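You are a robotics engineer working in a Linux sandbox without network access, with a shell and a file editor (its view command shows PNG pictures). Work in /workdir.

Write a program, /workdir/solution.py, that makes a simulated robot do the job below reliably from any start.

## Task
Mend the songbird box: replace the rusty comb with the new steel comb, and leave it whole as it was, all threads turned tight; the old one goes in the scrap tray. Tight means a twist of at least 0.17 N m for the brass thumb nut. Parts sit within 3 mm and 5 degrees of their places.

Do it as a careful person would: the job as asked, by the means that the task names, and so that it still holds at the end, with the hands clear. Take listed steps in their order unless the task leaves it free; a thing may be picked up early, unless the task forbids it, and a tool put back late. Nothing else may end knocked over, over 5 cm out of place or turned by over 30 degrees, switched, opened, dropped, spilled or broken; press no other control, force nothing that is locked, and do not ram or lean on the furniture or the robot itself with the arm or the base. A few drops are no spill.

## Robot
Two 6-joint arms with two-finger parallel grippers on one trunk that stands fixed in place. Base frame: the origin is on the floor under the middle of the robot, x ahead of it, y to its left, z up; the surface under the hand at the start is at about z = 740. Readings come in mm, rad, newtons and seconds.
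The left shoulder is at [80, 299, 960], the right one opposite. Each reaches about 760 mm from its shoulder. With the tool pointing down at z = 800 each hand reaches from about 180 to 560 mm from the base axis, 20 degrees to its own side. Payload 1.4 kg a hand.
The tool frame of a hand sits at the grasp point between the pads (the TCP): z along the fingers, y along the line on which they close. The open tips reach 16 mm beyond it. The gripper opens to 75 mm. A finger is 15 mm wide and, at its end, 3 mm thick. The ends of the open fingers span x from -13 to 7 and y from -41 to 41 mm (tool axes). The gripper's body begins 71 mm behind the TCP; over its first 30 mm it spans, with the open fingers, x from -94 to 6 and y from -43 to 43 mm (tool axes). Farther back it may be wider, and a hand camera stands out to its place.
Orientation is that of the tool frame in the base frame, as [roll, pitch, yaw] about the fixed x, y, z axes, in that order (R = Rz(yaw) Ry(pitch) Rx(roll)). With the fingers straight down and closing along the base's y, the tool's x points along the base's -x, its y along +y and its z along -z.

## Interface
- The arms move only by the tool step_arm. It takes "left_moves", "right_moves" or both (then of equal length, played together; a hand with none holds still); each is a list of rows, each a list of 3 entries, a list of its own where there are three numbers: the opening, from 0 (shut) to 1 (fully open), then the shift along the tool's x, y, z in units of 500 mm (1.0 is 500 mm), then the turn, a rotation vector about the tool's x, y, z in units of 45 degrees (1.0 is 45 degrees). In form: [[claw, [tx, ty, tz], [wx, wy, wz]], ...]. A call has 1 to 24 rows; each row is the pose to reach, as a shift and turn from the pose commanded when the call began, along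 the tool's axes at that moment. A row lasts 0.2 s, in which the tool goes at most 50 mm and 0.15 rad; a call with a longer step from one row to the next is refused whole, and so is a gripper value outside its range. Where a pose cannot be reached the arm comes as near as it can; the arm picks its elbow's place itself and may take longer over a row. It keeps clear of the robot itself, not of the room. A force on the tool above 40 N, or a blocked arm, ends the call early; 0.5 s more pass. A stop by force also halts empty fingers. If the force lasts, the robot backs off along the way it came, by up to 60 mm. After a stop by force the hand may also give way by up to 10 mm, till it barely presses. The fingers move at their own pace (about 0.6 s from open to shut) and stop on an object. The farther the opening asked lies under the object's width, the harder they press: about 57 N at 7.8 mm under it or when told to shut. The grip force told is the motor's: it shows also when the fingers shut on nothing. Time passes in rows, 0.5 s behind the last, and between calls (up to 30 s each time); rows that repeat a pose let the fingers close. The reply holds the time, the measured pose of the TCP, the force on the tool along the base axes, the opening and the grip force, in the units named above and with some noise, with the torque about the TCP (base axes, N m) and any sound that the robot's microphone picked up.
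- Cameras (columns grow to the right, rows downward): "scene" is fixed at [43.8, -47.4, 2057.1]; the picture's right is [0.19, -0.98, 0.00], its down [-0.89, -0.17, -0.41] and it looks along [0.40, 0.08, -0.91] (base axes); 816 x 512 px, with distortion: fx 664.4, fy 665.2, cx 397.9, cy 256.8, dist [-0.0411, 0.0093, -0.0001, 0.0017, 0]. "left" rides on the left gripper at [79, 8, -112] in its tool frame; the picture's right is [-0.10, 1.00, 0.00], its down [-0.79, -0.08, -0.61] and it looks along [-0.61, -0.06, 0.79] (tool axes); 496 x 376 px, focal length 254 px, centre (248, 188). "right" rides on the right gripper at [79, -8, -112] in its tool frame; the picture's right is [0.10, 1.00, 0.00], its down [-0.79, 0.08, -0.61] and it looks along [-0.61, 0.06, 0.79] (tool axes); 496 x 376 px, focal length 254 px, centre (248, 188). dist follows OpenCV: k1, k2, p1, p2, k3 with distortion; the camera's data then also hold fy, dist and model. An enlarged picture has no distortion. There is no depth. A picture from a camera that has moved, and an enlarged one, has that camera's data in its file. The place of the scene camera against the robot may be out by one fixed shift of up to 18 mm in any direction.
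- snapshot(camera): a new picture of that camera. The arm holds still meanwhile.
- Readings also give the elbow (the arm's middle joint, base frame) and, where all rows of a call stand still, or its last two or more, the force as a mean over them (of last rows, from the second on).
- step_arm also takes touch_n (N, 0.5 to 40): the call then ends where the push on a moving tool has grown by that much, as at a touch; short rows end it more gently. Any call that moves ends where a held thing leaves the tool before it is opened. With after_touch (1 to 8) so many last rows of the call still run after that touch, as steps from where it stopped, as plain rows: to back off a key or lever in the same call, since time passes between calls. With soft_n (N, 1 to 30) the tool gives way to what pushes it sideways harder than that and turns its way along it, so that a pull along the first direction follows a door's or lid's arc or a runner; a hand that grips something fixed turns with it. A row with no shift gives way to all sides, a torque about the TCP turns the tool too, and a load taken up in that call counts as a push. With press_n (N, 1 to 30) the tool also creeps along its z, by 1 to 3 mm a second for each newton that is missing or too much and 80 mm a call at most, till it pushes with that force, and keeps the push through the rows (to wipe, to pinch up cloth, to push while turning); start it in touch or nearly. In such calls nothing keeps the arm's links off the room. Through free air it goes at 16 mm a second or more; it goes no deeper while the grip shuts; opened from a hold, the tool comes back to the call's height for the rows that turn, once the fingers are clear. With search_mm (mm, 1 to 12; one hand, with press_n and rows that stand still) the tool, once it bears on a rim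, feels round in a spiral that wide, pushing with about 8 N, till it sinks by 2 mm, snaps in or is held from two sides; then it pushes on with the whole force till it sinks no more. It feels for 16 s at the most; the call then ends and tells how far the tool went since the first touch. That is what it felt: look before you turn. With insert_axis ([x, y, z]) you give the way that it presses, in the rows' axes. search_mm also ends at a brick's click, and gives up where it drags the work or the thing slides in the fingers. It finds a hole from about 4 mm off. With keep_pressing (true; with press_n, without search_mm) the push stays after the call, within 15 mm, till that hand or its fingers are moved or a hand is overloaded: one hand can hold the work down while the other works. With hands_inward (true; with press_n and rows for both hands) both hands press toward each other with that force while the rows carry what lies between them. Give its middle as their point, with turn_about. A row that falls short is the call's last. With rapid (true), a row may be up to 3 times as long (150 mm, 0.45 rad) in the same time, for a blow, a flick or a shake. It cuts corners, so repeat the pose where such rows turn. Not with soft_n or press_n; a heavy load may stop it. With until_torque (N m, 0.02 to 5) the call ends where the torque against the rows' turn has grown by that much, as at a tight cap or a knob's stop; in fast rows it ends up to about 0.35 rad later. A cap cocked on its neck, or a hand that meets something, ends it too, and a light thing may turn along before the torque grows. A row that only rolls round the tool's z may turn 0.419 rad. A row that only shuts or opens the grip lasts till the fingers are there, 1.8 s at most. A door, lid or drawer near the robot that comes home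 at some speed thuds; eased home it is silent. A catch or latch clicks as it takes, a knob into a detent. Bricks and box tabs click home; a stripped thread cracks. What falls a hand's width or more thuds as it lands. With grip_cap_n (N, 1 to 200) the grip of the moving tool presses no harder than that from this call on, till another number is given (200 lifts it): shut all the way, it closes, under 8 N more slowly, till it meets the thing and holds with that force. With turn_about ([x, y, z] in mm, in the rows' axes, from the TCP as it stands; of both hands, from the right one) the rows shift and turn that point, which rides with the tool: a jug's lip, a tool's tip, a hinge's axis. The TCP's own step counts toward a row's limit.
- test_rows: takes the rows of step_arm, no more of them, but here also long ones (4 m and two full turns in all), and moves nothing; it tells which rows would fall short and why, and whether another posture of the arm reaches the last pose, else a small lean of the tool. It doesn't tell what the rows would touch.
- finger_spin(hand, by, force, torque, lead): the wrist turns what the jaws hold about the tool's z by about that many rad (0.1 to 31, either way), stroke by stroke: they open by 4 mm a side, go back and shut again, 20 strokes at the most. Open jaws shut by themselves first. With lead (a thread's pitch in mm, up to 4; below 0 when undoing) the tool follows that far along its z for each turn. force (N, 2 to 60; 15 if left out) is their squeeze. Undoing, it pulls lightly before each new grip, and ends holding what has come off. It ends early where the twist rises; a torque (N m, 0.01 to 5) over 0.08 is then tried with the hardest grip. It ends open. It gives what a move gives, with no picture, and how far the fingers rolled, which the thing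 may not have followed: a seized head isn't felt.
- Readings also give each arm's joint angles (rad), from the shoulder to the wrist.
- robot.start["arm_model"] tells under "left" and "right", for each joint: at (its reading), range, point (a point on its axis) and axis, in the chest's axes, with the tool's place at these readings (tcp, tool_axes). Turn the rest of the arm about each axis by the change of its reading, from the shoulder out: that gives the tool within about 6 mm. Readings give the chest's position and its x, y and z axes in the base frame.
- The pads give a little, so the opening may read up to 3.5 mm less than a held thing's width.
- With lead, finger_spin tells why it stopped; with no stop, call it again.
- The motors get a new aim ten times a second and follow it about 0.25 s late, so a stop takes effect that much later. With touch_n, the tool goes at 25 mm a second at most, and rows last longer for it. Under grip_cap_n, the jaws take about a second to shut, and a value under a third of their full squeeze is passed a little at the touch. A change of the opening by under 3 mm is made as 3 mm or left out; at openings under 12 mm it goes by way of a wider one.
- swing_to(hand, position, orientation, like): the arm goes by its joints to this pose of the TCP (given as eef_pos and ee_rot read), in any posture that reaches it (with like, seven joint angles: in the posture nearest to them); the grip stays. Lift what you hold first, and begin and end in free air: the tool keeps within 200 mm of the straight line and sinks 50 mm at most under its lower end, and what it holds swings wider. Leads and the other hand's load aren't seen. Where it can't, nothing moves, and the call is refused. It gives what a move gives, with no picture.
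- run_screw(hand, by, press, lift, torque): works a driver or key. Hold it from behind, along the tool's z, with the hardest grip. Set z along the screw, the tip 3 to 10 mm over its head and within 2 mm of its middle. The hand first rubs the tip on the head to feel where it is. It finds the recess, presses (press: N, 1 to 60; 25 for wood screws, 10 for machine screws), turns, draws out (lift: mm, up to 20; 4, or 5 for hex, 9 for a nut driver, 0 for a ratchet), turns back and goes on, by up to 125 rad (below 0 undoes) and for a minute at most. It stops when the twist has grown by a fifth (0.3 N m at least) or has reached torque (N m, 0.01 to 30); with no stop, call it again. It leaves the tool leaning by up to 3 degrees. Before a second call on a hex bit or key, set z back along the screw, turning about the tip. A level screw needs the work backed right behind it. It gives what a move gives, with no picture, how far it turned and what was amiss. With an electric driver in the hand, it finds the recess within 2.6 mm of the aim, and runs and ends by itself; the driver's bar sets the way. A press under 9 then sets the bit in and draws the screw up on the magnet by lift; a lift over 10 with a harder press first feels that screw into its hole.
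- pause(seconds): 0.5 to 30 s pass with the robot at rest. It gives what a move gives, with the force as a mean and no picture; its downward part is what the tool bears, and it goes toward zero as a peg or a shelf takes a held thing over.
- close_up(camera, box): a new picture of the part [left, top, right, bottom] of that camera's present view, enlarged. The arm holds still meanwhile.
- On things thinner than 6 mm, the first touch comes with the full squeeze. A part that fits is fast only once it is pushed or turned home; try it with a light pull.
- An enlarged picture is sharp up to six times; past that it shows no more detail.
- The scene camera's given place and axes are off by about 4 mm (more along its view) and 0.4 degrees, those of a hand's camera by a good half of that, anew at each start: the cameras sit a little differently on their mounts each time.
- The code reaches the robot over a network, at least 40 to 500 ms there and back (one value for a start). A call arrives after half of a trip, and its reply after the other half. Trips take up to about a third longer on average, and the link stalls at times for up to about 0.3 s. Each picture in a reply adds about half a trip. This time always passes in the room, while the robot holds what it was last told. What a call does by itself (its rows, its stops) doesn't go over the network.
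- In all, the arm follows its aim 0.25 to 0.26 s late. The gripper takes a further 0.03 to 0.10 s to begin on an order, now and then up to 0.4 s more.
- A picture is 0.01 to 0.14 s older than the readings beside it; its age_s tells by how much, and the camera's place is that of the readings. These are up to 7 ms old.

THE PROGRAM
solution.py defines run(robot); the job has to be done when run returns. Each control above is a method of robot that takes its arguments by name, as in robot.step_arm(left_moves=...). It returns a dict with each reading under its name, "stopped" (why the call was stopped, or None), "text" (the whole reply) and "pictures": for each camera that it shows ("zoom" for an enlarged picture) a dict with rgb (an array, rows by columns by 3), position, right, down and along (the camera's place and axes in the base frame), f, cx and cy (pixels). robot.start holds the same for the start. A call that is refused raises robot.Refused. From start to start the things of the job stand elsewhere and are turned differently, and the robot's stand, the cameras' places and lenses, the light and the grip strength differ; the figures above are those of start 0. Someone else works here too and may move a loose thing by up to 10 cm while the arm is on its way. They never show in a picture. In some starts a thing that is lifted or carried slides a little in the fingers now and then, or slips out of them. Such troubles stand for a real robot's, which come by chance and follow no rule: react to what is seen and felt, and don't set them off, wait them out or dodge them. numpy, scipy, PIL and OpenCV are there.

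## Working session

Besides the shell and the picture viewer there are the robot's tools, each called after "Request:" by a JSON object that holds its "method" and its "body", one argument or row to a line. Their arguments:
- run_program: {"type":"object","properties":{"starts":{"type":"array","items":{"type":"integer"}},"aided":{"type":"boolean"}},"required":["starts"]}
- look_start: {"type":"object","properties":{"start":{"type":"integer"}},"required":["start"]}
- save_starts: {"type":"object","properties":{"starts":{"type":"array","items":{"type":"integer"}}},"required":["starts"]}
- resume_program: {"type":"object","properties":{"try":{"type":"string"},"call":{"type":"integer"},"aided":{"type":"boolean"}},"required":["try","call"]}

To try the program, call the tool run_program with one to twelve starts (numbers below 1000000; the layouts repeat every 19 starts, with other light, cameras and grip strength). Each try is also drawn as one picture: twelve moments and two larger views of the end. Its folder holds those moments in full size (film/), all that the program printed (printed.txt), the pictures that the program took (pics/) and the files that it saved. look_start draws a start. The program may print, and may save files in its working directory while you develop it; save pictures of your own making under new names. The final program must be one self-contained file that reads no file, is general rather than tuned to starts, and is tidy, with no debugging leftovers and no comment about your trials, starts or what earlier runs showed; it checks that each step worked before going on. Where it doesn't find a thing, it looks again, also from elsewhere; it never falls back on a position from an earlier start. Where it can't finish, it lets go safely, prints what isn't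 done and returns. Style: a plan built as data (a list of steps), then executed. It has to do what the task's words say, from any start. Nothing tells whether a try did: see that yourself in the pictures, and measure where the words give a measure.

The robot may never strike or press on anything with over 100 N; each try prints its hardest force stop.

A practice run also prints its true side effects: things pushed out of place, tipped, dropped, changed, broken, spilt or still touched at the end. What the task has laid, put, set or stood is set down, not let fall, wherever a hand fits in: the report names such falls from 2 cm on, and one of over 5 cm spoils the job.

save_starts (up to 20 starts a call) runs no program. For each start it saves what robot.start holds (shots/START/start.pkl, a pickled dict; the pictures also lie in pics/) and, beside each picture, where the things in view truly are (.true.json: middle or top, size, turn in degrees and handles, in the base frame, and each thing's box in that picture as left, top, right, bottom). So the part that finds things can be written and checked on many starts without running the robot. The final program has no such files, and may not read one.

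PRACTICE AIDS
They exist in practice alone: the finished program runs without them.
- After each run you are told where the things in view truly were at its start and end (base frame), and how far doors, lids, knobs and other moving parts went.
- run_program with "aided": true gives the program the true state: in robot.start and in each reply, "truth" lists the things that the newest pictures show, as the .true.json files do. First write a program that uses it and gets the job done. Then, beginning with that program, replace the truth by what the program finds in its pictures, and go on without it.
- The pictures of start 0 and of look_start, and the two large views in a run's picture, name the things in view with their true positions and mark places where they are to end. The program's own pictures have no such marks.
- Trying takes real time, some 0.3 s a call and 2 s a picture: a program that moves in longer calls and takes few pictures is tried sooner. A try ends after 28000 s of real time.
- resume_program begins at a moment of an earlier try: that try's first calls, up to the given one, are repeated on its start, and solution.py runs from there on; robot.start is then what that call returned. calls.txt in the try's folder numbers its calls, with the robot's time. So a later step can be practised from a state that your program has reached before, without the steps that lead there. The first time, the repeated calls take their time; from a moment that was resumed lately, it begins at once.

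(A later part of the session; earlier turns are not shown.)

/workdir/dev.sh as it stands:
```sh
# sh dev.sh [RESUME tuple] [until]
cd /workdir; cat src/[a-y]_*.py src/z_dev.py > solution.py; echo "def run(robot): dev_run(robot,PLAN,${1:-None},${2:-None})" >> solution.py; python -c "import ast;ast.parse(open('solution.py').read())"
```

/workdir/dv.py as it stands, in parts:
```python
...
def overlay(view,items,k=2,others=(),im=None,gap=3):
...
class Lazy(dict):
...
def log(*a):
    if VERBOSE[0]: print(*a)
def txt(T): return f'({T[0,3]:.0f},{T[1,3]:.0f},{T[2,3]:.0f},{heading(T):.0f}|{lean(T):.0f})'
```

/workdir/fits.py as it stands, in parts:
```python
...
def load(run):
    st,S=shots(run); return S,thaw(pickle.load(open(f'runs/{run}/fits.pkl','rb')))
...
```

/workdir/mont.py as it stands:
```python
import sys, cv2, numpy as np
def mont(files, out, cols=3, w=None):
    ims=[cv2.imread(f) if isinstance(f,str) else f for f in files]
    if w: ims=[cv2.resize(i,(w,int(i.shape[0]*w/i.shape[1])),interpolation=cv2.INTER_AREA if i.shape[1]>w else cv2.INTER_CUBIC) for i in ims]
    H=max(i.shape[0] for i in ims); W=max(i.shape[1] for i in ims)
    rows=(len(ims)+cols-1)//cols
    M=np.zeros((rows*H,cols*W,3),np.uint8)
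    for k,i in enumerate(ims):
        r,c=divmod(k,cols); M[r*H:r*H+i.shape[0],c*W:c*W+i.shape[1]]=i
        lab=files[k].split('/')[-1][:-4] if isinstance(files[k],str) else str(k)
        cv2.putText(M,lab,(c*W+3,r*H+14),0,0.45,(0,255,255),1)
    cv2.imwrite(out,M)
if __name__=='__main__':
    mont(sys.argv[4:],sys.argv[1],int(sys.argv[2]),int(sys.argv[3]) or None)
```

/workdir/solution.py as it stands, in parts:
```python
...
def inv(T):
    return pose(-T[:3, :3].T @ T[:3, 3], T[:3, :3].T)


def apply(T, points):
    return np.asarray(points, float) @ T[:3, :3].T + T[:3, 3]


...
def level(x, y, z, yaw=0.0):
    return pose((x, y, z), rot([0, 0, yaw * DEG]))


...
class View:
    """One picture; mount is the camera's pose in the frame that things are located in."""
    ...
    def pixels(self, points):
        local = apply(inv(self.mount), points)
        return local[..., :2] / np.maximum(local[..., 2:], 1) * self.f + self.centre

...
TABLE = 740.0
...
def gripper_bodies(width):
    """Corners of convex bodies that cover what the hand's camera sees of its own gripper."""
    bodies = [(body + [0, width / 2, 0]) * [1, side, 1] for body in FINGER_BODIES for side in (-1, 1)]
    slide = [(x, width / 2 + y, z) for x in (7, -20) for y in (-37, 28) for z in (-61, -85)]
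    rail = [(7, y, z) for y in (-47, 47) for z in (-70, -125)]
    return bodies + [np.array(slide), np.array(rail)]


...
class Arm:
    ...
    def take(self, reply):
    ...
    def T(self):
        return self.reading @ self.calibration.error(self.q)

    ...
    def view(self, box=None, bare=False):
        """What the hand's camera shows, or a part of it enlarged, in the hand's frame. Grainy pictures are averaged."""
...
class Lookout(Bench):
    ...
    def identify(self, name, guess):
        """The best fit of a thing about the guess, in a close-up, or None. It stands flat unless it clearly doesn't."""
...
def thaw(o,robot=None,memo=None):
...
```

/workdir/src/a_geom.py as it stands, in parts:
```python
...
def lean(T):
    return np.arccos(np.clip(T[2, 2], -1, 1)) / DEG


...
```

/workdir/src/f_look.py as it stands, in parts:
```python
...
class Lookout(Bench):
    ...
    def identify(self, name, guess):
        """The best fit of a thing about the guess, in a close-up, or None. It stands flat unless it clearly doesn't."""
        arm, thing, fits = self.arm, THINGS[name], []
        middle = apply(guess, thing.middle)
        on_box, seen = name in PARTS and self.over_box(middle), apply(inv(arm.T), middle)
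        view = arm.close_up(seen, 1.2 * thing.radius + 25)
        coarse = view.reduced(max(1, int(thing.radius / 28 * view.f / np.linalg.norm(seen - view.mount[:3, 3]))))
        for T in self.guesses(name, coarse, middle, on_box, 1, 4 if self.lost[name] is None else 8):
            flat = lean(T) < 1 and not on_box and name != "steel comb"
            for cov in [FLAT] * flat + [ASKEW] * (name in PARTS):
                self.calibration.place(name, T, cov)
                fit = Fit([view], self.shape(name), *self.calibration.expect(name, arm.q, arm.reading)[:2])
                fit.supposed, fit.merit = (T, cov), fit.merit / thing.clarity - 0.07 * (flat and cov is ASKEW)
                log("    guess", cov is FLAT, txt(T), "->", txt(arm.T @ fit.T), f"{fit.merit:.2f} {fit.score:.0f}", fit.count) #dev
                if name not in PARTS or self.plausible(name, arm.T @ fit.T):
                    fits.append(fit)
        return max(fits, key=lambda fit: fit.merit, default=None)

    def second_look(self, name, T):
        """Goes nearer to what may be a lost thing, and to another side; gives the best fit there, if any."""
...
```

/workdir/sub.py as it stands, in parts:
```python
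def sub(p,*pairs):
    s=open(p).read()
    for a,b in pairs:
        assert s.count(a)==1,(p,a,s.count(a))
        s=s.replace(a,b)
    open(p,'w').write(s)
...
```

```bash
cd /workdir; cat src/z_dev.py dv.py; cat e7.py; cat summ.py sub.py fits.py lastpics.py; ls runs | tail -30; df -h . | tail -1; free -m
```

```text
import pickle, os, sys, time, traceback
np.set_printoptions(precision=2,suppress=True,linewidth=170)
SIX=np.array([1,1,1,DEG,DEG,DEG])
def realtime():
    open('.t','w').write('x'); return os.stat('.t').st_mtime
class Rec:
    "dev only: logs every call"
    def __init__(s,robot,n=0):
        s.r=robot; s.start=robot.start; s.Refused=robot.Refused
        s.L=[('start',{},s.strip(s.start),None)]; s.n=n; s.f=open('dbg.txt','w'); s.np=0; s.t0=realtime(); s.fits=[]; s.truth={}
        s.note(s.start)
    def note(s,r):
        if r.get('truth'): s.last_truth=r['truth']
        for t in r.get('truth') or []: s.truth[t['name']]=t
    def strip(s,r):
        d={k:v for k,v in r.items() if k!='pictures'}; d['pics']={c:{**{k:v for k,v in p.items() if k!='rgb'},'file':f'{getattr(s,"n",0):03d}_{c}.png'} for c,p in r.get('pictures',{}).items()}; return d
    def __getattr__(s,name):
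        def call(**kw):
            s.n+=1
            r=getattr(s.r,name)(**kw); s.note(r)
            s.L.append((name if name not in('snapshot','close_up') else 'snap',kw,s.strip(r),None))
            if 'left_eef_pos' in r:
                extra=[l for l in r['text'].split('\n') if not l.startswith(('left_','right_','chest','t:','left joints','right joints'))]
                o={k:v for k,v in kw.items() if not k.endswith('_moves') and k not in('rapid','grip_cap_n')}
                s.log(f"#{s.n} {len(kw.get('left_moves',kw.get('right_moves',[])))}r {o or ''} t={r['t']:.0f} p={r['left_eef_pos']} F={np.round(r.get('left_mean force',r['left_contact_force']),1).tolist()} Tz={r['left_ft_torque'][2]} w={r['left_gripper_width']} {' | '.join(extra)}")
            else: s.np+=1
            return r
        return call
    def log(s,*a): print(*a,file=s.f,flush=True)
    def save(s):
        pickle.dump(s.L,open('log.pkl','wb')); pickle.dump(freeze(s.fits),open('fits.pkl','wb'))
def freeze(o,memo=None):
    memo={} if memo is None else memo
    if isinstance(o,Rec): return ('@robot',)
    if isinstance(o,Pinch): return {'@pinch':list(o)}
    if id(o) in memo: return memo[id(o)][0]
    if isinstance(o,dict):
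        d={}; memo[id(o)]=(d,o); d.update({k:freeze(v,memo) for k,v in o.items() if k not in('reply','cache','tone','tensor')}); return d
    if isinstance(o,(list,tuple)): return type(o)(freeze(v,memo) for v in o)
    if globals().get(type(o).__name__) is type(o) and hasattr(o,'__dict__'):
        d={'@':type(o).__name__}; memo[id(o)]=(d,o); d['v']=freeze(o.__dict__,memo); return d
    return o
def thaw(o,robot=None,memo=None):
    memo={} if memo is None else memo
    if isinstance(o,tuple) and len(o)==1 and isinstance(o[0],str) and o[0]=='@robot': return robot
    if id(o) in memo: return memo[id(o)]
    if isinstance(o,dict) and '@pinch' in o: return Pinch(*o['@pinch'])
    if isinstance(o,dict) and '@' in o:
        x=object.__new__(globals()[o['@']]); memo[id(o)]=x; x.__dict__.update(thaw(o['v'],robot,memo)); return x
    if isinstance(o,dict):
        d={}; memo[id(o)]=d; d.update({k:thaw(v,robot,memo) for k,v in o.items()}); return d
    if isinstance(o,(list,tuple)): return type(o)(thaw(v,robot,memo) for v in o)
    return o
REC=[None]
def log(*a): REC[0].log(*a)
_view=Arm.view
def _v(self,*a,**k):
    v=_view(self,*a,**k); v.index=REC[0].np-1; return v
def _wrapfit(cls,name):
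    f=getattr(cls,name)
    def g(self,*a,**k):
        r=f(self,*a,**k); F=r
        if isinstance(F,Fit):
            what=a[0] if a and isinstance(a[0],str) else self.held
            log(f"  {name} {what} fit{len(REC[0].fits)} pic{[getattr(v,'index',-1) for v in F.views]} share={F.share:.2f} n={F.count} d={as_nudge(inv(F.guess)@F.T)/SIX}")
            REC[0].fits.append(dict(what=what,views=[(getattr(v,'index',-1),v.mount) for v in F.views],width=self.arm.width,shape=F.shape,others=F.others,guess=F.guess,prior=F.prior,T=F.T,hand=self.arm.T))
        else: log(f"  {name} {[x for x in a if isinstance(x,(str,int,float))]} -> {r}")
        return r
    setattr(cls,name,g)
def txt(T): return f'({T[0,3]:.0f},{T[1,3]:.0f},{T[2,3]:.0f},{heading(T):.0f}|{lean(T):.0f})'
def dev_run(robot,steps,resume=None,until=None):
    Arm.view=_v
    for n in ('sight','inspect','learn_camera','lower'): _wrapfit(Job,n)
    for n in ('parking','tray_spot'):
        def g(self,*a,f=getattr(Job,n),n=n):
            t=time.process_time(); r=f(self,*a); log(f"  {n} -> {txt(r)} hand {facing(r@inv(self.hold if n=='parking' else a[0])):.0f} {time.process_time()-t:.1f}s"); return r
        setattr(Job,n,g)
    first=0
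    if resume:
        ck=pickle.load(open(f'/workdir/runs/{resume[0]}/ck_{resume[1]}.pkl','rb'))
        rec=REC[0]=Rec(robot,ck['n']); job=thaw(ck['job'],rec); first=int(str(resume[1]).split('r')[0]); job.outlines={}; job.__dict__.setdefault('pinch',PARTS[job.held or 'bar'].pinches[0])
    else:
        rec=REC[0]=Rec(robot); job=Job(rec)
    now=[first]; rcv=Job.recover
    def ck(tag,text):
        job.outlines={}; pickle.dump(dict(n=rec.n,job=freeze(job)),open(f'ck_{tag}.pkl','wb'))
        log(f"== step {tag} at call {rec.n} real {realtime()-rec.t0:.0f}s cpu {time.process_time():.0f}s: {text}")
    def recover(self,afresh=False): ck(f'{now[0]}r{rec.n}','recover'); rcv(self,afresh)
    Job.recover=recover
    try:
        if resume and 'r' in str(resume[1]):
            try: job.recover()
            except Trouble as e: log('!! TROUBLE',e)
        for i,step in list(enumerate(steps))[first:until]:
            now[0]=i; ck(i,step[0])
            if not attempt(job,*step):
                job.stand_down(); print('NOT DONE',step[0]); break
        else: ck(i+1,'end'); print('done')
    except Exception:
        log(traceback.format_exc()); print(traceback.format_exc()[-600:])
    finally: rec.save()
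"dev helpers on top of src/"
import glob,pickle,json,time
for _f in sorted(glob.glob('/workdir/src/[a-y]_*.py')): exec(compile(open(_f).read(),_f,'exec'))
from mont import mont
np.set_printoptions(precision=2,suppress=True,linewidth=170)
def bright(im,g=0.55): return (255*(im/255.)**g).astype(np.uint8)
def campose(p): return pose(p['position'],Rotation.from_matrix(np.array([p['right'],p['down'],p['along']]).T).as_matrix())
def readpose(r,side='left'): return pose(r[side+'_eef_pos'],Rotation.from_euler('xyz',r[side+'_ee_rot']).as_matrix())
def overlay(view,items,k=2,others=(),im=None,gap=3):
    if im is None:
        im=bright(view.rgb[:,:,::-1]); im=np.where(view.free[...,None]>0,im,im*0.7+[40,0,0]).astype(np.uint8)
        im=cv2.resize(im,None,fx=k,fy=k,interpolation=cv2.INTER_CUBIC)
    cols=[(0,255,0),(0,0,255),(255,255,0),(255,0,255),(0,255,255),(255,128,0)]
    for i,(shape,T) in enumerate(items):
        m=Marks(view,shape,T,list(others),gap)
        for u in view.pixels(apply(T,m.points)):
            u=np.round((u+0.5)*k-0.5).astype(int)
            if 0<=u[1]<im.shape[0] and 0<=u[0]<im.shape[1]: im[u[1],u[0]]=cols[i%6]
            if k>1: cv2.circle(im,tuple(u),1,cols[i%6],-1) if k>2 else None
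    return im
class Lazy(dict):
    def __missing__(s,k):
        if k!='rgb': raise KeyError(k)
        return cv2.imread(f"/workdir/runs/{s['run']}/pics/{s['file']}")[:,:,::-1].copy()
def shots(run):
    L=pickle.load(open(f'/workdir/runs/{run}/log.pkl','rb')); S=[]
    for l in L:
        if 'left_eef_pos' in l[2]: last=l[2]
        if l[0] in('snap','zoom'): S.append((Lazy(list(l[2]['pics'].values())[0],run=run),last,l))
    return L[0][2],S
def fingers(w):
    out=[]
    for s in(-1,1):
        P=np.array([[7,0,16],[7,2,16],[-9,0,16],[7,4,-5],[-25,0,-5],[-50,0,-35],[-94,0,-66],[7,0,-66],[7,25,-66],[7,24,-55],[-94,25,-66]],float)
        P[:,1]=s*(P[:,1]+w/2); out.append(P)
    out.append(np.array([[8,w/2-34,-64],[8,w/2+27,-64],[8,w/2+27,-85],[8,w/2-34,-85],[-30,w/2-34,-64],[-30,w/2+27,-64]],float))
    out.append(np.array([[8,-46,-72],[8,46,-72],[8,46,-120],[8,-46,-120]],float))
    return out
def paramfit(data,make,par,free,rounds=(4,3,2,2),pose_sigma=(5,3),show=True,par_sigma=3):
    """data: list of (view,key,arg,others); poses dict key->T given as par['_T']; make(par,arg)->shape"""
    from scipy.spatial import cKDTree
    Ts=par['_T']; keys=list(Ts); T0=dict(Ts); p0=np.array([par[k] for k in free],float)
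    def dense(view,shape,T,step):
        eye=apply(inv(T),view.mount[:3,3])
        return [e[0] for part in shape for e in part.edges(eye,step)]
    for reach in rounds:
        Js=[];offs=[];ws=[]
        for view,key,arg,others in data:
            T=Ts[key]; shape=make(par,arg); m=Marks(view,shape,T,others,3)
            if len(m.points)<3: continue
            off,w,rates=m.measure(T,reach)
            J=np.zeros((len(off),len(free)+6*len(keys))); i=len(free)+6*keys.index(key); J[:,i:i+6]=rates
            px=view.pixels(apply(T,m.points))
            def dist(shape):
                E=dense(view,shape,T,0.1); out=np.zeros(len(px))
                for e in np.unique(m.edge_of):
                    if e>=len(E): continue
                    sel=m.edge_of==e; u=view.pixels(apply(T,E[e])); nn=cKDTree(u).query(px[sel])[1]
                    out[sel]=((u[nn]-px[sel])*m.normal[sel]).sum(1)
                return out
            d0=dist(shape)
            for j,k in enumerate(free):
                J[:,j]=np.clip((dist(make({**par,k:par[k]+0.1},arg))-d0)/0.1,-40,40)
            Js.append(J);offs.append(off);ws.append(w)
        J=np.vstack(Js);off=np.concatenate(offs);w0=np.concatenate(ws)
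        P=np.r_[np.full(len(free),1/par_sigma**2),np.tile(np.diag(np.linalg.inv(spread(*pose_sigma))),len(keys))]
        away=np.r_[[par[k] for k in free]-p0,np.concatenate([as_nudge(inv(T0[k])@Ts[k]) for k in keys])]
        x=np.zeros(J.shape[1])
        for _ in range(8):
            miss=off-J@x; w=0.3*w0/(1+(miss/(0.35*reach))**2)**2
            I=J.T@(J*w[:,None])+np.diag(P); x=np.linalg.solve(I,J.T@(w*off)-P*away)
        for j,k in enumerate(free): par[k]+=x[j]
        for i,k in enumerate(keys): Ts[k]=Ts[k]@nudge(x[len(free)+6*i:len(free)+6*i+6])
    sd=np.sqrt(np.diag(np.linalg.inv(I)))
    if show: print('share',round((w0*np.exp(-(miss/0.8)**2)).mean(),2),' '.join(f'{k}={par[k]:.2f}({sd[j]:.2f})' for j,k in enumerate(free)))
    return par
VERBOSE=[False]
def log(*a):
    if VERBOSE[0]: print(*a)
def txt(T): return f'({T[0,3]:.0f},{T[1,3]:.0f},{T[2,3]:.0f},{heading(T):.0f}|{lean(T):.0f})'
def run(robot):
    import pickle
    arm=Arm(robot,'left'); out=[]
    for y,yaw,pitch,z in itertools.product((-30,150,300,450,600),(-90,-45,0,45,90),(0,15,36),(752,800,880)):
        xs=list(range(360,179,-12))
        rows=[]
        for x in xs:
            v=as_nudge(inv(arm.aim)@tool((x,y,z),yaw,pitch)); rows.append([1.0,list(v[:3]/500),list(v[3:]/(45*DEG))])
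        try: r=robot.test_rows(left_moves=rows); t=r['text']
        except robot.Refused as e: t='REFUSED '+str(e)
        out.append((y,yaw,pitch,z,xs,t))
    pickle.dump(out,open('rows.pkl','wb')); print(out[0][-1][:900]); print(out[100][-1][:900]); print(list(r))
"summ.py RUNNO : troubles and near misses of a batch"
import sys,glob,re
for d in sorted(glob.glob(f'runs/{sys.argv[1]}_start*')):
    L=open(d+'/dbg.txt').read().split('\n'); step=''; out=[]; tz=[]; hs=0
    for i,l in enumerate(L):
        if l.startswith('== step'): step=l.split()[2]; last=l
        if 'TROUBLE' in l or 'Traceback' in l or 'out of reach' in l or re.search('heard: (?!pop|snap)',l) or ('stopped' in l and 'torque grew' not in l):
            out.append(f'  [{step}] '+re.sub(r' F=.*? w=',' w=',l)[:190])
        m=re.match(r'  (sight|inspect) (.*) fit(\d+).*share=([\d.]+) n=(\d+) d=\[(.*)\]',l)
        if m:
            v=[float(x) for x in m[6].split()]
            if float(m[4])<0.48 or (m[1]=='inspect' and (max(map(abs,v[:3]))>2.5 or max(map(abs,v[3:]))>2.5)): out.append(f'  [{step}] {l.strip()[:130]}')
        if 'heard: snap' in l: tz.append('snap@'+re.search(r'F=\[.*, (.*?)\]',l)[1])
        if 'heard: pop' in l: tz.append('pop@'+re.search(r'F=\[.*, (.*?)\]',l)[1])
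        if 'torque grew' in l:
            t=[re.search(r'Tz=(\S+)',x)[1] for x in L[i+1:i+12] if x.startswith('#')]; w=[float(re.search(r' w=(\S+)',x)[1]) for x in L[i+1:i+12] if x.startswith('#')]
            k=next((j for j,x in enumerate(w) if x>28),len(w)); tz.append('T'+'/'.join(t[:k]))
    print(d[5:],last[8:45],*tz); print(*out[:int(sys.argv[2]) if len(sys.argv)>2 else 14],sep='\n') if out else None
def sub(p,*pairs):
    s=open(p).read()
    for a,b in pairs:
        assert s.count(a)==1,(p,a,s.count(a))
        s=s.replace(a,b)
    open(p,'w').write(s)
def between(p,a,b,new):
    s=open(p).read(); i=s.index(a); j=s.index(b,i) if b else len(s); open(p,'w').write(s[:i]+new+s[j:])
"fits.py RUN '[fit numbers]' cols width : overlays of logged fits (green = result, red = guess)"
import sys
from dv import *
exec(open('src/z_dev.py').read())
def load(run):
    st,S=shots(run); return S,thaw(pickle.load(open(f'runs/{run}/fits.pkl','rb')))
def views_of(S,f): return [View(S[i][0],M,gripper_bodies(f['width'])) for i,M in f['views']]
if __name__=='__main__':
    S,F=load(sys.argv[1]); ims=[]
    for k in eval(sys.argv[2]):
        f=F[k]
        for v in views_of(S,f)[-1 if len(sys.argv)>5 else 0:]:
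            im=overlay(v,[(f['shape'],f['T'])],k=3,others=f['others'],gap=4); cv2.putText(im,f"fit {k} {f['what']}",(90,40),0,1.2,(255,255,255),2); ims.append(im)
    mont(ims,'v/a.png',int(sys.argv[3]),int(sys.argv[4]))
import sys
from dv import *
run=sys.argv[1]; sel=eval(sys.argv[2]); cols=int(sys.argv[3]) if len(sys.argv)>3 else 4
st,S=shots(run)
idx=list(range(len(S)))
idx=idx[sel] if isinstance(sel,slice) else [idx[i] for i in sel]
ims=[]
for i in idx:
    im=bright(S[i][0]['rgb'][:,:,::-1]).copy(); cv2.putText(im,f'pic {i}',(40,14),0,0.5,(255,255,255),1); ims.append(im)
mont(ims,'v/a.png',cols,int(sys.argv[4]) if len(sys.argv)>4 else None); print(len(S))
024_start108
024_start109
024_start110
024_start111
024_start112
024_start113
025_start114
025_start115
025_start116
025_start117
025_start118
025_start119
025_start120
025_start121
025_start122
025_start123
025_start124
025_start125
026_start126
026_start127
026_start128
026_start129
026_start130
026_start131
026_start132
026_start133
026_start134
026_start135
026_start136
026_start137
/dev/vda        252G   11G   71G  14% /
               total        used        free      shared  buff/cache   available
Mem:            3984         316        3735          13         114        3668
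Swap:              0           0           0
```

```bash
cd /workdir; grep -n "== step 14r\|TROUBLE" runs/024_start107/dbg.txt; grep -n -A60 "== step 14r451" runs/024_start107/dbg.txt | cut -c1-200 | head -90
```

```text
328:!! TROUBLE put the steel comb on the steel comb slipped out of the fingers
410:!! TROUBLE turn the far nut on tight the far nut is not where it was
514:!! TROUBLE turn the near nut on tight the near nut slipped out of the fingers
515:== step 14r451 at call 451 real 1246s cpu 53s: recover
515:== step 14r451 at call 451 real 1246s cpu 53s: recover
516-#452 2r  t=736 p=[336.9, 212.6, 872.6] F=[-0.4, 0.5, -0.7] Tz=-0.01 w=0.0 
517-#453 3r  t=737 p=[336.9, 212.7, 872.6] F=[0.2, 0.1, 0.0] Tz=-0.01 w=28.1 
518-#454 9r  t=740 p=[336.2, 213.1, 929.7] F=[-1.0, 1.1, -1.4] Tz=-0.01 w=28.1 
519-#455 7r  t=742 p=[285.5, 245.7, 982.3] F=[-0.3, -1.0, -0.8] Tz=0.05 w=0.0 
520-    guess True (359,172,740,0|0) -> (359,172,740,-0|0) 0.64 192
521-#458 9r  t=744 p=[332.4, 177.8, 828.4] F=[-2.8, 3.2, 0.5] Tz=-0.05 w=0.0 
522-    guess True (357,170,740,0|0) -> (358,170,738,0|0) 0.50 192
523-#460 9r  t=747 p=[287.8, 259.6, 965.0] F=[0.6, -0.7, -0.7] Tz=0.02 w=0.0 
524-    guess True (359,172,740,0|0) -> (358,172,739,0|0) 0.62 191
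525-#463 8r  t=749 p=[330.8, 178.2, 827.0] F=[0.8, -0.3, 1.0] Tz=0.0 w=0.0 
526-    guess True (356,170,740,0|0) -> (357,170,739,0|0) 0.41 192
527-    guess False (356,170,740,0|0) -> (360,170,736,0|0) 0.55 192
528-  sight near nut fit105 pic[163] share=0.72 n=190 d=[ 0.17 -0.01 -0.18 -0.02 -0.09  0.  ]
529-#465 8r  t=752 p=[355.6, 172.7, 806.0] F=[-3.0, 1.1, 0.0] Tz=0.01 w=36.1 
530-  sight near nut fit106 pic[164] share=0.67 n=328 d=[ 0.57  1.1  -3.27 -0.06 -0.09 -0.01]
531-#467 4r  t=754 p=[357.5, 173.0, 773.1] F=[0.6, 0.1, -0.5] Tz=0.04 w=36.1 
532-  sight near nut fit107 pic[165] share=0.71 n=358 d=[-0.18 -0.33 -0.55 -0.13  0.02 -0.  ]
533-#469 4r  t=755 p=[358.1, 172.8, 757.1] F=[0.0, -1.1, 1.4] Tz=-0.01 w=36.1 
534-  sight near nut fit108 pic[166] share=0.69 n=367 d=[ 0.06  0.18 -0.27 -0.07  0.05 -0.01]
535-#471 2r  t=756 p=[358.1, 173.0, 757.0] F=[0.6, -0.4, 2.6] Tz=0.02 w=36.1 
536-#472 2r  t=757 p=[358.0, 172.6, 757.0] F=[0.6, -0.5, 0.9] Tz=0.01 w=36.1 
537-#473 2r  t=758 p=[358.0, 172.8, 756.8] F=[2.4, 0.2, 3.3] Tz=0.02 w=36.1 
538-#474 3r  t=760 p=[358.2, 173.6, 757.0] F=[1.6, -0.8, 2.0] Tz=0.03 w=23.7 
539-#475 7r  t=762 p=[355.4, 175.0, 765.6] F=[-0.2, -0.0, -2.4] Tz=0.0 w=23.7 
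540-#476 3r  t=763 p=[355.7, 174.3, 778.4] F=[0.0, 0.4, -1.3] Tz=0.01 w=23.7 
541-  inspect near nut fit109 pic[167] share=0.72 n=227 d=[-0.57  0.43  0.5  -0.12 -0.25 -0.  ]
542-#478 24r  t=769 p=[417.7, 243.3, 875.8] F=[-0.4, 0.5, -1.1] Tz=-0.04 w=23.7 
543-#479 11r  t=771 p=[451.6, 293.9, 848.1] F=[0.0, 0.2, -1.2] Tz=0.04 w=23.7 
544-  inspect near nut fit110 pic[168, 169] share=0.80 n=264 d=[ 0.48 -0.31 -0.55  0.   -0.14  0.  ]
545-  sight box fit111 pic[168, 169] share=0.51 n=1413 d=[-0.21  0.49 -1.01  0.19  0.13 -0.13]
546-#482 3r  t=774 p=[452.8, 293.9, 838.8] F=[-1.1, -0.2, 0.7] Tz=-0.03 w=23.7 
547-  inspect near nut fit112 pic[170, 171] share=0.75 n=257 d=[ 0.03 -0.03 -0.01 -0.05 -0.06  0.  ]
548-  sight box fit113 pic[170, 171] share=0.52 n=1330 d=[-0.   -0.1  -0.24  0.03  0.12 -0.02]
549-#485 2r  t=777 p=[451.1, 294.3, 837.0] F=[0.2, -0.2, -0.2] Tz=-0.03 w=23.7 
550-#486 2r  t=778 p=[451.3, 294.5, 834.6] F=[0.0, 0.0, 0.2] Tz=0.0 w=23.7 
551-#487 2r  t=779 p=[451.3, 294.6, 834.7] F=[-0.2, -0.7, -0.4] Tz=0.03 w=23.7 
552-#488 2r  t=780 p=[451.3, 294.6, 834.7] F=[-0.5, 0.4, 0.3] Tz=-0.02 w=23.7 
553-#489 6r  t=782 p=[452.0, 294.1, 827.1] F=[0.1, 0.2, 1.0] Tz=0.03 w=23.7 
554-    height 5.2
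555-#490 4r  t=783 p=[451.5, 293.7, 823.8] F=[0.7, 0.1, 3.8] Tz=0.02 w=23.7 
556-#491 4r  t=784 p=[451.5, 293.9, 823.6] F=[1.4, -0.4, 5.4] Tz=0.04 w=23.7 
557-  lower [] -> -2.8559741798471805
558-#492 21r {'until_torque': 0.25} t=789 p=[455.2, 294.6, 823.6] F=[0.6, 0.3, 0.2] Tz=0.07 w=23.7 
559-#493 11r  t=792 p=[450.9, 292.0, 825.9] F=[-1.5, -0.7, 0.2] Tz=-0.01 w=34.7 
560-  sight box fit114 pic[172, 173] share=0.52 n=1520 d=[-0.13  0.2   0.08  0.01 -0.15 -0.09]
561-    gauge near nut share 0.76 n 296 [ 0.09 -0.06 -3.27 -0.01  0.01  0.  ]
562-    nut height 0.73
563-#496 3r  t=795 p=[451.4, 292.2, 825.9] F=[0.3, -0.3, 0.3] Tz=0.01 w=23.7 
564-#497 21r {'until_torque': 0.2} t=800 p=[455.5, 297.0, 825.1] F=[-2.7, 1.2, 1.0] Tz=0.07 w=23.7 
565-#498 11r  t=802 p=[450.6, 291.9, 822.0] F=[-2.3, -0.5, 0.1] Tz=-0.02 w=34.5 
566-#499 3r  t=804 p=[451.4, 292.3, 822.1] F=[-2.0, -0.1, -0.1] Tz=0.0 w=23.0 
567-#500 21r {'until_torque': 0.2} t=809 p=[455.0, 297.1, 821.3] F=[-3.2, 1.0, -0.1] Tz=0.07 w=23.0 
568-#501 11r  t=812 p=[451.4, 292.9, 821.1] F=[1.9, -0.6, 0.8] Tz=-0.05 w=34.0 
569-#502 3r  t=813 p=[451.5, 293.1, 821.0] F=[-0.3, -0.3, 0.3] Tz=-0.03 w=23.2 
570-#503 21r {'until_torque': 0.2} t=819 p=[455.0, 295.5, 820.3] F=[-5.1, 0.4, 0.1] Tz=-0.02 w=23.2 
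571-#504 11r  t=822 p=[450.9, 291.8, 821.2] F=[-1.5, -0.8, 0.9] Tz=-0.01 w=34.3 
572-  sight box fit115 pic[174, 175] share=0.52 n=1578 d=[ 0.1   0.14 -0.05 -0.08 -0.07 -0.04]
573-    gauge near nut share 0.70 n 298 [ 0.06 -0.02 -0.1  -0.01  0.   -0.  ]
574-    nut height -0.64
575-#507 3r  t=824 p=[451.3, 292.1, 821.1] F=[0.4, -0.5, 0.5] Tz=0.01 w=23.7 
```

```bash
cd /workdir; cat t12.py | head -40; ls runs/024_start107 runs/025_start120 runs/026_start128 | head -120 | tr '\n' ' '
```

```text
"replays the close-ups of the search phases: all fits that identify would make"
import sys,glob,re,pickle,os
os.environ['OMP_NUM_THREADS']=os.environ['OPENBLAS_NUM_THREADS']='1'
sys.path.insert(0,'.')
import solution as S
from solution import *
cv2.setNumThreads(1)
S.log=lambda *a:None
def phase(a):
    run,tag,name,n0,n1,true=a
    L=pickle.load(open(f'runs/{run}/log.pkl','rb')); job=thaw(pickle.load(open(f'runs/{run}/ck_{tag}.pkl','rb'))['job']); arm=job.arm; out=[]; last=None
    for i in range(n0+1,n1+1):
        n,kw,r,_=L[i]
        if n=='step_arm': arm.take(r); last=None
        elif 'box' in kw and kw['box']!=last:
            last=kw['box']; p=r['pics']['zoom']; view=View(p,arm.mount,gripper_bodies(arm.width))
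            C=arm.T@arm.mount; ray=C[:3,:3]@np.r_[(np.array(view.free.shape[::-1])/2-view.centre)/view.f,1]; c=C[:3,3]+ray*(TABLE+THINGS[name].middle[2]-C[2,3])/ray[2]
            job.lying.discard(name)
            for T in job.scan(name,view,c,1,4):
                flat=name!='steel comb'
                job.suppose(name,T,flat); f=Fit([view],job.shape(name),*job.calibration.expect(name,arm.q,arm.reading)[:2]); W=arm.T@f.T
                out.append((run,name,i,round(np.linalg.norm(apply(W,THINGS[name].middle)[:2]-true[:2]),1),round(abs(wrap(heading(W)-true[2],THINGS[name].symmetry or 1))),f.merit,f.share,f.least,f.count,lean(W),apply(W,THINGS[name].corners)[:,2].min()-TABLE,np.linalg.norm(C[:3,3]-W[:3,3])))
    return out
if __name__=='__main__':
    jobs=[]
    for d in sorted(glob.glob('runs/02[145]_start*')):
        run=d[5:]; T=open(d+'/dbg.txt').read(); calls={a:int(b) for a,b in re.findall(r'== step (\S+) at call (\d+)',T)}; order=list(calls)
        k=int(run.split('start')[1])%19
        import json
        tr={t['name']:t for f in glob.glob(f'shots/{k}/pics/*.true.json') for t in (lambda j:j if isinstance(j,list) else j.get('things',[]))(json.load(open(f)))}
        for tag,name,tn in (('2','steel comb','steel comb'),('3','tray','scrap tray')):
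            if tag in calls and order.index(tag)+1<len(order):
                t=tr[tn]; jobs.append((run,tag,name,calls[tag],calls[order[order.index(tag)+1]],np.r_[t['centre'][:2],t['yaw']+90]))
    import multiprocessing as mp
    with mp.Pool(int(os.cpu_count())) as P: R=[x for o in P.map(phase,jobs,1) for x in o]
    pickle.dump(R,open('v/t12.pkl','wb')); print(len(jobs),len(R))
runs/024_start107: calls.txt ck_0.pkl ck_1.pkl ck_10.pkl ck_11.pkl ck_11r288.pkl ck_12.pkl ck_13.pkl ck_13r357.pkl ck_14.pkl ck_14r451.pkl ck_15.pkl ck_16.pkl ck_17.pkl ck_18.pkl ck_19.pkl ck_2.pkl ck_3.pkl ck_4.pkl ck_5.pkl ck_6.pkl ck_7.pkl ck_8.pkl ck_9.pkl dbg.txt film film.png fits.pkl log.pkl pics printed.txt solution.py  runs/025_start120: calls.txt ck_0.pkl ck_1.pkl ck_10.pkl ck_11.pkl ck_12.pkl ck_13.pkl ck_14.pkl ck_14r480.pkl ck_14r555.pkl ck_14r631.pkl ck_14r707.pkl ck_14r785.pkl ck_2.pkl ck_3.pkl ck_4.pkl ck_5.pkl ck_6.pkl ck_7.pkl ck_7r158.pkl ck_8.pkl ck_9.pkl dbg.txt film film.png fits.pkl log.pkl pics printed.txt solution.py  runs/026_start128: calls.txt ck_0.pkl ck_1.pkl ck_10.pkl ck_11.pkl ck_12.pkl ck_13.pkl ck_14.pkl ck_15.pkl ck_16.pkl ck_17.pkl ck_17r645.pkl ck_17r726.pkl ck_17r807.pkl ck_17r888.pkl ck_17r969.pkl ck_2.pkl ck_3.pkl ck_4.pkl ck_5.pkl ck_6.pkl ck_7.pkl ck_8.pkl ck_9.pkl dbg.txt film film.png fits.pkl log.pkl pics printed.txt solution.py 
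```

```bash
cd /workdir; cat > t21.py <<'EOF'
"t21.py RUN TAG NAME N0 N1 x y : identify on the logged close-ups"
import sys,os,pickle,time
os.environ['OMP_NUM_THREADS']=os.environ['OPENBLAS_NUM_THREADS']='1'
sys.path.insert(0,'.')
import solution as S
from solution import *
import dv
S.log=print
def go(run,tag,name,n0,n1,xy,show=False):
    L=pickle.load(open(f'runs/{run}/log.pkl','rb')); job=thaw(pickle.load(open(f'runs/{run}/ck_{tag}.pkl','rb'))['job']); arm=job.arm; last=None
    job.outlines={}; job.lying.discard(name); job.lost[name]=np.r_[xy,TABLE]; ims=[]
    for i in range(n0+1,min(n1+1,len(L))):
        n,kw,r,_=L[i]
        if n=='step_arm': arm.take(r); last=None
        elif 'box' in kw and kw['box']!=last:
            last=kw['box']; p=dv.Lazy(r['pics']['zoom'],run=run); view=View(p,arm.mount,gripper_bodies(arm.width))
            px=view.pixels(apply(inv(arm.T),np.r_[xy,TABLE+8]))
            if not(60<px[0]<436 and 60<px[1]<316): continue
            arm.close_up=lambda *a:view
            t=time.process_time(); print('call',i,'f',round(view.f),'grain',round(view.grain,3))
            f=job.identify(name,level(*xy,TABLE))
            print('  =>',f and (txt(arm.T@f.T),round(f.merit,2)),f'{time.process_time()-t:.1f}s')
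            if f: ims.append(dv.overlay(view,[(f.shape,f.T)],k=2))
    if ims: dv.mont(ims[:6],'v/a.png',3,1500)
if __name__=='__main__':
    a=sys.argv; go(a[1],a[2],a[3],int(a[4]),int(a[5]),np.array([float(a[6]),float(a[7])]))
EOF
sh dev.sh; python t21.py 024_start107 14r451 "near nut" 451 466 358 171
```

```text
call 457 f 1430 grain 0.029
    guess True (359,172,740,0|0) -> (359,172,740,0|0) 0.64 94 192
    guess False (359,172,740,0|0) -> (359,172,740,-0|0) 0.57 95 192Traceback (most recent call last):
  File "/workdir/t21.py", line 26, in <module>
    a=sys.argv; go(a[1],a[2],a[3],int(a[4]),int(a[5]),np.array([float(a[6]),float(a[7])]))
                ~~^^^^^^^^^^^^^^^^^^^^^^^^^^^^^^^^^^^^^^^^^^^^^^^^^^^^^^^^^^^^^^^^^^^^^^^^
  File "/workdir/t21.py", line 21, in go
    f=job.identify(name,level(*xy,TABLE))
  File "/workdir/solution.py", line 1106, in identify
    for cov in [FLAT] * flat + [ASKEW] * (name in PARTS):
               ~~~~~~~^~~~~~
TypeError: can't multiply sequence by non-int of type 'numpy.bool'
```

```bash
cd /workdir; python - <<'EOF'
from sub import sub
sub('src/f_look.py',('flat = lean(T) < 1 and not on_box and name != "steel comb"','flat = bool(lean(T) < 1) and not on_box and name != "steel comb"'))
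EOF
sh dev.sh; python t21.py 024_start107 14r451 "near nut" 451 466 358 171
```

```text
call 457 f 1430 grain 0.029
    guess True (359,172,740,0|0) -> (359,172,740,0|0) 0.64 94 192
    guess False (359,172,740,0|0) -> (359,172,740,-0|0) 0.57 95 192
    guess False (361,170,754,0|180) -> (359,172,757,145|180) 0.59 121 301
    guess False (366,165,752,-46|90) -> (367,166,751,-37|94) 0.34 28 213
    guess False (367,170,752,-18|90) -> (367,170,753,-21|90) 0.33 26 209
    guess False (368,175,752,11|90) -> (365,174,756,-6|84) 0.28 15 208
    guess False (351,176,752,159|90) -> (351,177,753,150|108) 0.31 28 302
    guess False (359,164,752,-74|90) -> (363,165,754,-54|88) 0.27 13 209
    guess False (354,179,752,131|90) -> (354,178,750,138|100) 0.27 15 297
  => ('(359,172,740,0|0)', np.float64(0.64)) 1.8s
call 459 f 787 grain 0.023
    guess True (357,170,740,0|0) -> (358,170,738,0|0) 0.50 62 191
    guess False (357,170,740,0|0) -> (360,169,736,0|0) 0.61 101 190
    guess False (361,169,754,0|180) -> (360,170,754,-126|180) 0.65 140 301
    guess False (361,172,752,11|90) -> (360,171,753,4|64) 0.28 13 197
    guess False (361,176,752,39|90) -> (361,176,749,39|74) 0.25 7 197
    guess False (344,171,752,173|90) -> (344,171,751,176|88) 0.33 34 313
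    guess False (362,168,752,-18|90) -> (363,169,748,-11|59) 0.30 19 194
    guess False (359,164,752,-46|90) -> (361,164,747,-48|67) 0.26 10 194
    guess False (344,166,752,-159|90) -> (347,170,758,175|124) 0.27 14 311
  => ('(360,170,754,-126|180)', np.float64(0.65)) 1.8s
call 462 f 1383 grain 0.032
    guess True (359,172,740,0|0) -> (358,172,739,0|0) 0.62 89 191
    guess False (359,172,740,0|0) -> (359,172,739,0|0) 0.57 93 191
    guess False (359,172,754,0|180) -> (359,172,756,-125|180) 0.59 120 299
    guess False (367,169,752,-25|90) -> (368,165,748,-36|94) 0.33 26 208
    guess False (363,165,752,-53|90) -> (366,165,751,-47|93) 0.29 18 209
    guess False (368,174,752,4|90) -> (368,170,752,-15|92) 0.27 12 210
    guess False (352,178,752,138|90) -> (354,175,756,146|113) 0.36 44 302
    guess False (358,163,752,-81|90) -> (358,165,755,-72|82) 0.28 14 207
    guess False (351,174,752,166|90) -> (355,175,756,141|114) 0.35 41 301
  => ('(358,172,739,0|0)', np.float64(0.62)) 1.6s
call 464 f 787 grain 0.022
    guess True (357,170,740,0|0) -> (358,170,739,0|0) 0.42 45 192
    guess False (357,170,740,0|0) -> (360,170,736,0|0) 0.54 87 190
    guess False (361,170,754,0|180) -> (360,170,754,-143|180) 0.60 124 301
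    guess False (361,171,752,4|90) -> (362,171,751,1|68) 0.30 19 195
    guess False (362,176,752,32|90) -> (361,174,752,20|72) 0.28 14 201
    guess False (344,170,752,-180|90) -> (343,170,752,-176|88) 0.35 42 314
    guess False (360,167,752,-25|90) -> (361,168,750,-17|64) 0.27 12 196
    guess False (345,165,752,-152|90) -> (346,164,750,-143|84) 0.29 21 293
    guess False (345,175,752,152|90) -> (347,171,758,177|121) 0.28 19 308
  => ('(360,170,754,-143|180)', np.float64(0.6)) 1.7s
call 466 f 1176 grain 0.028
    guess True (359,172,740,0|0) -> (360,171,737,0|0) 0.59 130 328
    guess False (359,172,740,0|0) -> (361,171,736,-0|0) 0.57 147 326
    guess False (361,170,754,0|180) -> (360,171,754,-177|180) 0.60 197 517
    guess False (364,172,752,-18|90) -> (366,168,745,-24|74) 0.30 26 332
    guess False (362,167,752,-46|90) -> (365,167,746,-40|73) 0.26 12 333
    guess False (366,175,752,11|90) -> (368,169,744,-10|69) 0.21 -8 328
    guess False (359,164,752,-74|90) -> (360,165,752,-68|78) 0.21 -8 345
    guess False (348,179,752,145|90) -> (352,177,750,143|107) 0.27 19 525
    guess False (347,174,752,173|90) -> (353,174,747,155|105) 0.25 5 516
  => ('(360,171,754,-177|180)', np.float64(0.6)) 1.4s
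```

```bash
cd /workdir; python - <<'EOF'
from sub import sub
sub('src/f_look.py',('''        return max(fits, key=lambda fit: fit.merit, default=None)

    def second_look''','''        return max(fits, key=lambda fit: (fit.merit - 0.25) * (fit.count + 30), default=None)

    def second_look'''))
EOF
sh dev.sh; python t21.py 024_start107 14r451 "near nut" 451 466 358 171 | grep -v guess;  grep -A40 "== step 14r480" runs/025_start120/dbg.txt | cut -c1-150; grep -A30 "== step 17r645" runs/026_start128/dbg.txt | cut -c1-150
```

```text
call 457 f 1430 grain 0.029
  => ('(359,172,757,145|180)', np.float64(0.59)) 1.8s
call 459 f 787 grain 0.023
  => ('(360,170,754,-126|180)', np.float64(0.65)) 1.8s
call 462 f 1383 grain 0.032
  => ('(359,172,756,-125|180)', np.float64(0.59)) 1.6s
call 464 f 787 grain 0.022
  => ('(360,170,754,-143|180)', np.float64(0.6)) 1.7s
call 466 f 1176 grain 0.028
  => ('(360,171,754,-177|180)', np.float64(0.6)) 1.5s
== step 14r480 at call 480 real 1522s cpu 67s: recover
#481 2r  t=940 p=[464.2, -33.4, 762.1] F=[2.5, -1.5, 0.0] Tz=0.02 w=36.8 
#482 3r  t=942 p=[463.1, -33.4, 762.0] F=[0.2, -0.2, 0.5] Tz=-0.01 w=47.9 
#483 9r  t=944 p=[460.7, -31.2, 815.0] F=[3.6, -2.9, -0.1] Tz=0.0 w=47.9 
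#484 20r  t=949 p=[396.5, 42.4, 961.8] F=[2.7, -2.0, 0.6] Tz=-0.01 w=0.0 
    guess True (446,-26,740,0|0) -> (448,-34,740,-0|0) 0.23 190
    guess False (446,-26,740,0|0) -> (446,-32,746,-0|14) 0.15 191
    guess True (678,2,740,0|0) -> (678,10,740,0|0) 0.23 164
    guess False (678,2,740,0|0) -> (681,4,745,0|14) 0.16 160
    guess True (717,131,740,0|0) -> (719,131,740,-0|0) 0.17 156
    guess False (717,131,740,0|0) -> (719,130,741,-0|6) 0.09 149
    guess True (717,131,740,0|0) -> (718,131,740,-0|0) 0.20 160
    guess False (717,131,740,0|0) -> (718,130,742,-0|6) 0.10 154
    guess True (445,-26,740,0|0) -> (450,-27,740,0|0) 0.26 134
    guess False (445,-26,740,0|0) -> (452,-25,743,0|8) 0.17 133
    guess True (564,8,740,0|0) -> (562,10,740,0|0) 0.24 176
    guess False (564,8,740,0|0) -> (560,9,740,0|15) 0.15 176
#492 5r  t=956 p=[330.4, 69.7, 965.9] F=[3.5, -2.8, 1.2] Tz=-0.01 w=0.0 
    guess True (447,-32,740,0|0) -> (447,-33,740,-0|0) 0.22 138
    guess False (447,-32,740,0|0) -> (446,-33,740,-0|13) 0.19 139
    guess True (678,2,740,0|0) -> (676,10,740,0|0) 0.19 150
    guess False (678,2,740,0|0) -> (682,8,743,0|11) 0.15 143
    guess True (734,173,740,0|0) -> (734,173,740,0|0) 0.20 144
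    guess False (734,173,740,0|0) -> (734,172,739,0|8) 0.10 150
    guess True (171,-223,740,0|0) -> (144,-214,740,-0|0) 0.16 146
    guess False (171,-223,740,0|0) -> (177,-221,735,0|2) -0.03 144
    guess True (171,-351,740,0|0) -> (136,-346,740,-0|0) 0.19 68
    guess False (171,-351,740,0|0) -> (170,-352,742,-0|3) 0.03 137
    guess True (378,-37,740,0|0) -> (386,-33,740,0|0) 0.08 199
    guess False (378,-37,740,0|0) -> (377,-37,739,-0|1) 0.01 199
#500 7r  t=963 p=[436.5, 86.7, 953.6] F=[-0.7, 0.0, 1.0] Tz=0.0 w=0.0 
    guess True (444,-26,740,0|0) -> (447,-36,740,-0|0) 0.22 175
    guess False (444,-26,740,0|0) -> (445,-32,746,0|9) 0.17 180
    guess True (733,171,740,0|0) -> (767,189,741,0|0) 0.13 161
    guess False (733,171,740,0|0) -> (733,170,740,-0|1) 0.14 171
    guess True (718,128,740,0|0) -> (718,128,740,0|0) 0.23 131
    guess False (718,128,740,0|0) -> (718,127,741,-0|8) 0.13 123
    guess True (588,-18,740,0|0) -> (593,-43,740,-0|0) 0.23 176
    guess False (588,-18,740,0|0) -> (582,-17,731,-0|13) 0.17 181
    guess True (562,-76,740,0|0) -> (570,-85,740,-0|0) 0.27 174
    guess False (562,-76,740,0|0) -> (564,-79,746,-0|7) 0.20 191
== step 17r645 at call 645 real 4298s cpu 192s: recover
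#646 2r  t=1236 p=[359.2, 147.5, 886.2] F=[-0.8, 1.3, 0.2] Tz=-0.03 w=28.5 
#647 3r  t=1238 p=[359.9, 147.3, 887.1] F=[-1.8, 1.0, -0.4] Tz=-0.01 w=39.7 
#648 9r  t=1241 p=[360.7, 145.7, 944.7] F=[0.3, 0.3, -1.3] Tz=-0.01 w=39.7 
#649 6r  t=1243 p=[294.9, 195.7, 973.4] F=[0.7, -0.1, -0.7] Tz=0.03 w=0.0 
    guess True (386,61,740,0|0) -> (385,63,741,-0|0) 0.56 204
    guess True (595,433,740,0|0) -> (597,434,740,0|0) 0.18 61
    guess False (595,433,740,0|0) -> (595,437,742,0|9) 0.26 65
    guess True (387,61,740,0|0) -> (385,63,741,-0|0) 0.55 180
    guess True (567,327,740,0|0) -> (572,327,740,-0|0) 0.13 187
    guess False (567,327,740,0|0) -> (569,332,743,0|11) 0.09 185
    guess True (382,62,740,0|0) -> (385,63,741,0|0) 0.55 187
    guess True (348,129,740,0|0) -> (354,122,740,-0|0) 0.16 190
    guess False (348,129,740,0|0) -> (349,121,742,-0|4) 0.08 192
#657 9r  t=1251 p=[315.9, 82.2, 913.2] F=[-0.4, 0.4, 0.3] Tz=0.0 w=0.0 
    guess True (391,59,740,0|0) -> (387,60,740,-0|0) 0.39 201
    guess False (391,59,740,0|0) -> (392,57,741,-0|4) 0.36 201
#659 12r  t=1255 p=[281.4, 251.5, 965.9] F=[1.7, -1.1, 1.1] Tz=0.02 w=0.0 
    guess True (386,63,740,0|0) -> (385,63,741,-0|0) 0.47 196
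    guess True (599,435,740,0|0) -> (594,437,740,0|0) 0.14 182
    guess False (599,435,740,0|0) -> (607,434,739,-0|35) 0.00 180
    guess True (353,179,740,0|0) -> (357,179,740,0|0) 0.17 203
    guess False (353,179,740,0|0) -> (359,183,740,0|4) 0.13 203
    guess True (386,60,740,0|0) -> (385,62,741,-0|0) 0.48 216
    guess True (562,328,740,0|0) -> (567,329,740,0|0) 0.17 198
    guess False (562,328,740,0|0) -> (563,329,742,0|2) 0.13 199
    guess True (385,63,740,0|0) -> (388,58,741,-0|0) 0.34 212
    guess False (385,63,740,0|0) -> (386,61,749,-0|6) 0.31 216
#667 12r  t=1264 p=[315.3, 83.4, 909.0] F=[-1.7, 0.9, 0.0] Tz=-0.02 w=0.0 
    guess True (390,58,740,0|0) -> (387,60,740,-0|0) 0.42 189
    guess False (390,58,740,0|0) -> (391,57,740,-0|3) 0.36 187
```

```bash
cd /workdir; python t21.py 025_start120 14r480 "near nut" 480 520 447 -32 | grep -v guess; cp v/a.png v/b.png;  python t21.py 026_start128 17r645 "dome" 645 690 385 62 | grep -v guess
```

```text
call 486 f 1344 grain 0.01
  => ('(456,-28,753,20|90)', np.float64(0.63)) 1.9s
call 494 f 1514 grain 0.01
  => ('(456,-29,750,20|90)', np.float64(0.63)) 1.7s
call 502 f 1222 grain 0.009
  => ('(457,-31,751,20|89)', np.float64(0.6)) 1.6s
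call 513 f 1514 grain 0.008
  => ('(454,-27,751,20|90)', np.float64(0.55)) 1.8s
call 518 f 1514 grain 0.007
  => ('(456,-29,751,20|90)', np.float64(0.57)) 1.6s
call 651 f 616 grain 0.013
  => ('(386,63,740,-0|0)', np.float64(0.67)) 0.9s
call 653 f 540 grain 0.014
  => ('(386,63,740,-0|0)', np.float64(0.66)) 0.8s
call 655 f 568 grain 0.012
  => ('(386,63,740,-0|0)', np.float64(0.69)) 0.8s
call 656 f 518 grain 0.014
  => ('(386,63,740,-0|0)', np.float64(0.65)) 0.8s
call 658 f 443 grain 0.014
  => ('(387,60,740,0|0)', np.float64(0.49)) 0.9s
call 661 f 632 grain 0.013
  => ('(385,62,740,-0|0)', np.float64(0.5)) 0.9s
call 663 f 554 grain 0.014
  => ('(386,62,740,-0|0)', np.float64(0.46)) 0.8s
call 664 f 696 grain 0.013
  => ('(385,62,740,-0|0)', np.float64(0.52)) 0.9s
call 666 f 691 grain 0.013
  => ('(385,62,740,-0|0)', np.float64(0.5)) 0.9s
call 668 f 442 grain 0.014
  => ('(387,60,740,-0|0)', np.float64(0.49)) 0.9s
call 671 f 510 grain 0.014
  => ('(388,59,741,-0|2)', np.float64(0.47)) 0.9s
call 675 f 582 grain 0.017
  => ('(386,61,740,-0|0)', np.float64(0.43)) 0.9s
call 678 f 440 grain 0.015
  => ('(388,61,740,0|0)', np.float64(0.47)) 0.9s
call 681 f 542 grain 0.014
  => ('(387,61,740,-0|0)', np.float64(0.43)) 0.9s
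call 685 f 588 grain 0.014
  => ('(387,61,740,-0|0)', np.float64(0.42)) 0.9s
```

View /workdir/v/a.png

```text
read_image /workdir/v/a.png failed: ret.returncode=1, ret.stderr=b'convert: the picture is 4500x2274 pixels; each side may be at most 4096\n'
```

View /workdir/v/b.png

```text
read_image /workdir/v/b.png failed: ret.returncode=1, ret.stderr=b'convert: the picture is 4500x2274 pixels; each side may be at most 4096\n'
```

```bash
cd /workdir; sed -i "s/'v\/a.png',3,1500)/'v\/a.png',3,520)/" t21.py; python - <<'EOF'
import cv2,numpy as np
a=cv2.imread('v/a.png'); b=cv2.imread('v/b.png')
im=np.vstack([cv2.resize(a,None,fx=.36,fy=.36,interpolation=cv2.INTER_AREA),cv2.resize(b[:1137],None,fx=.36,fy=.36,interpolation=cv2.INTER_AREA)]); cv2.imwrite('v/c.png',im); print(im.shape)
EOF
```

```text
(1228, 1620, 3)
```

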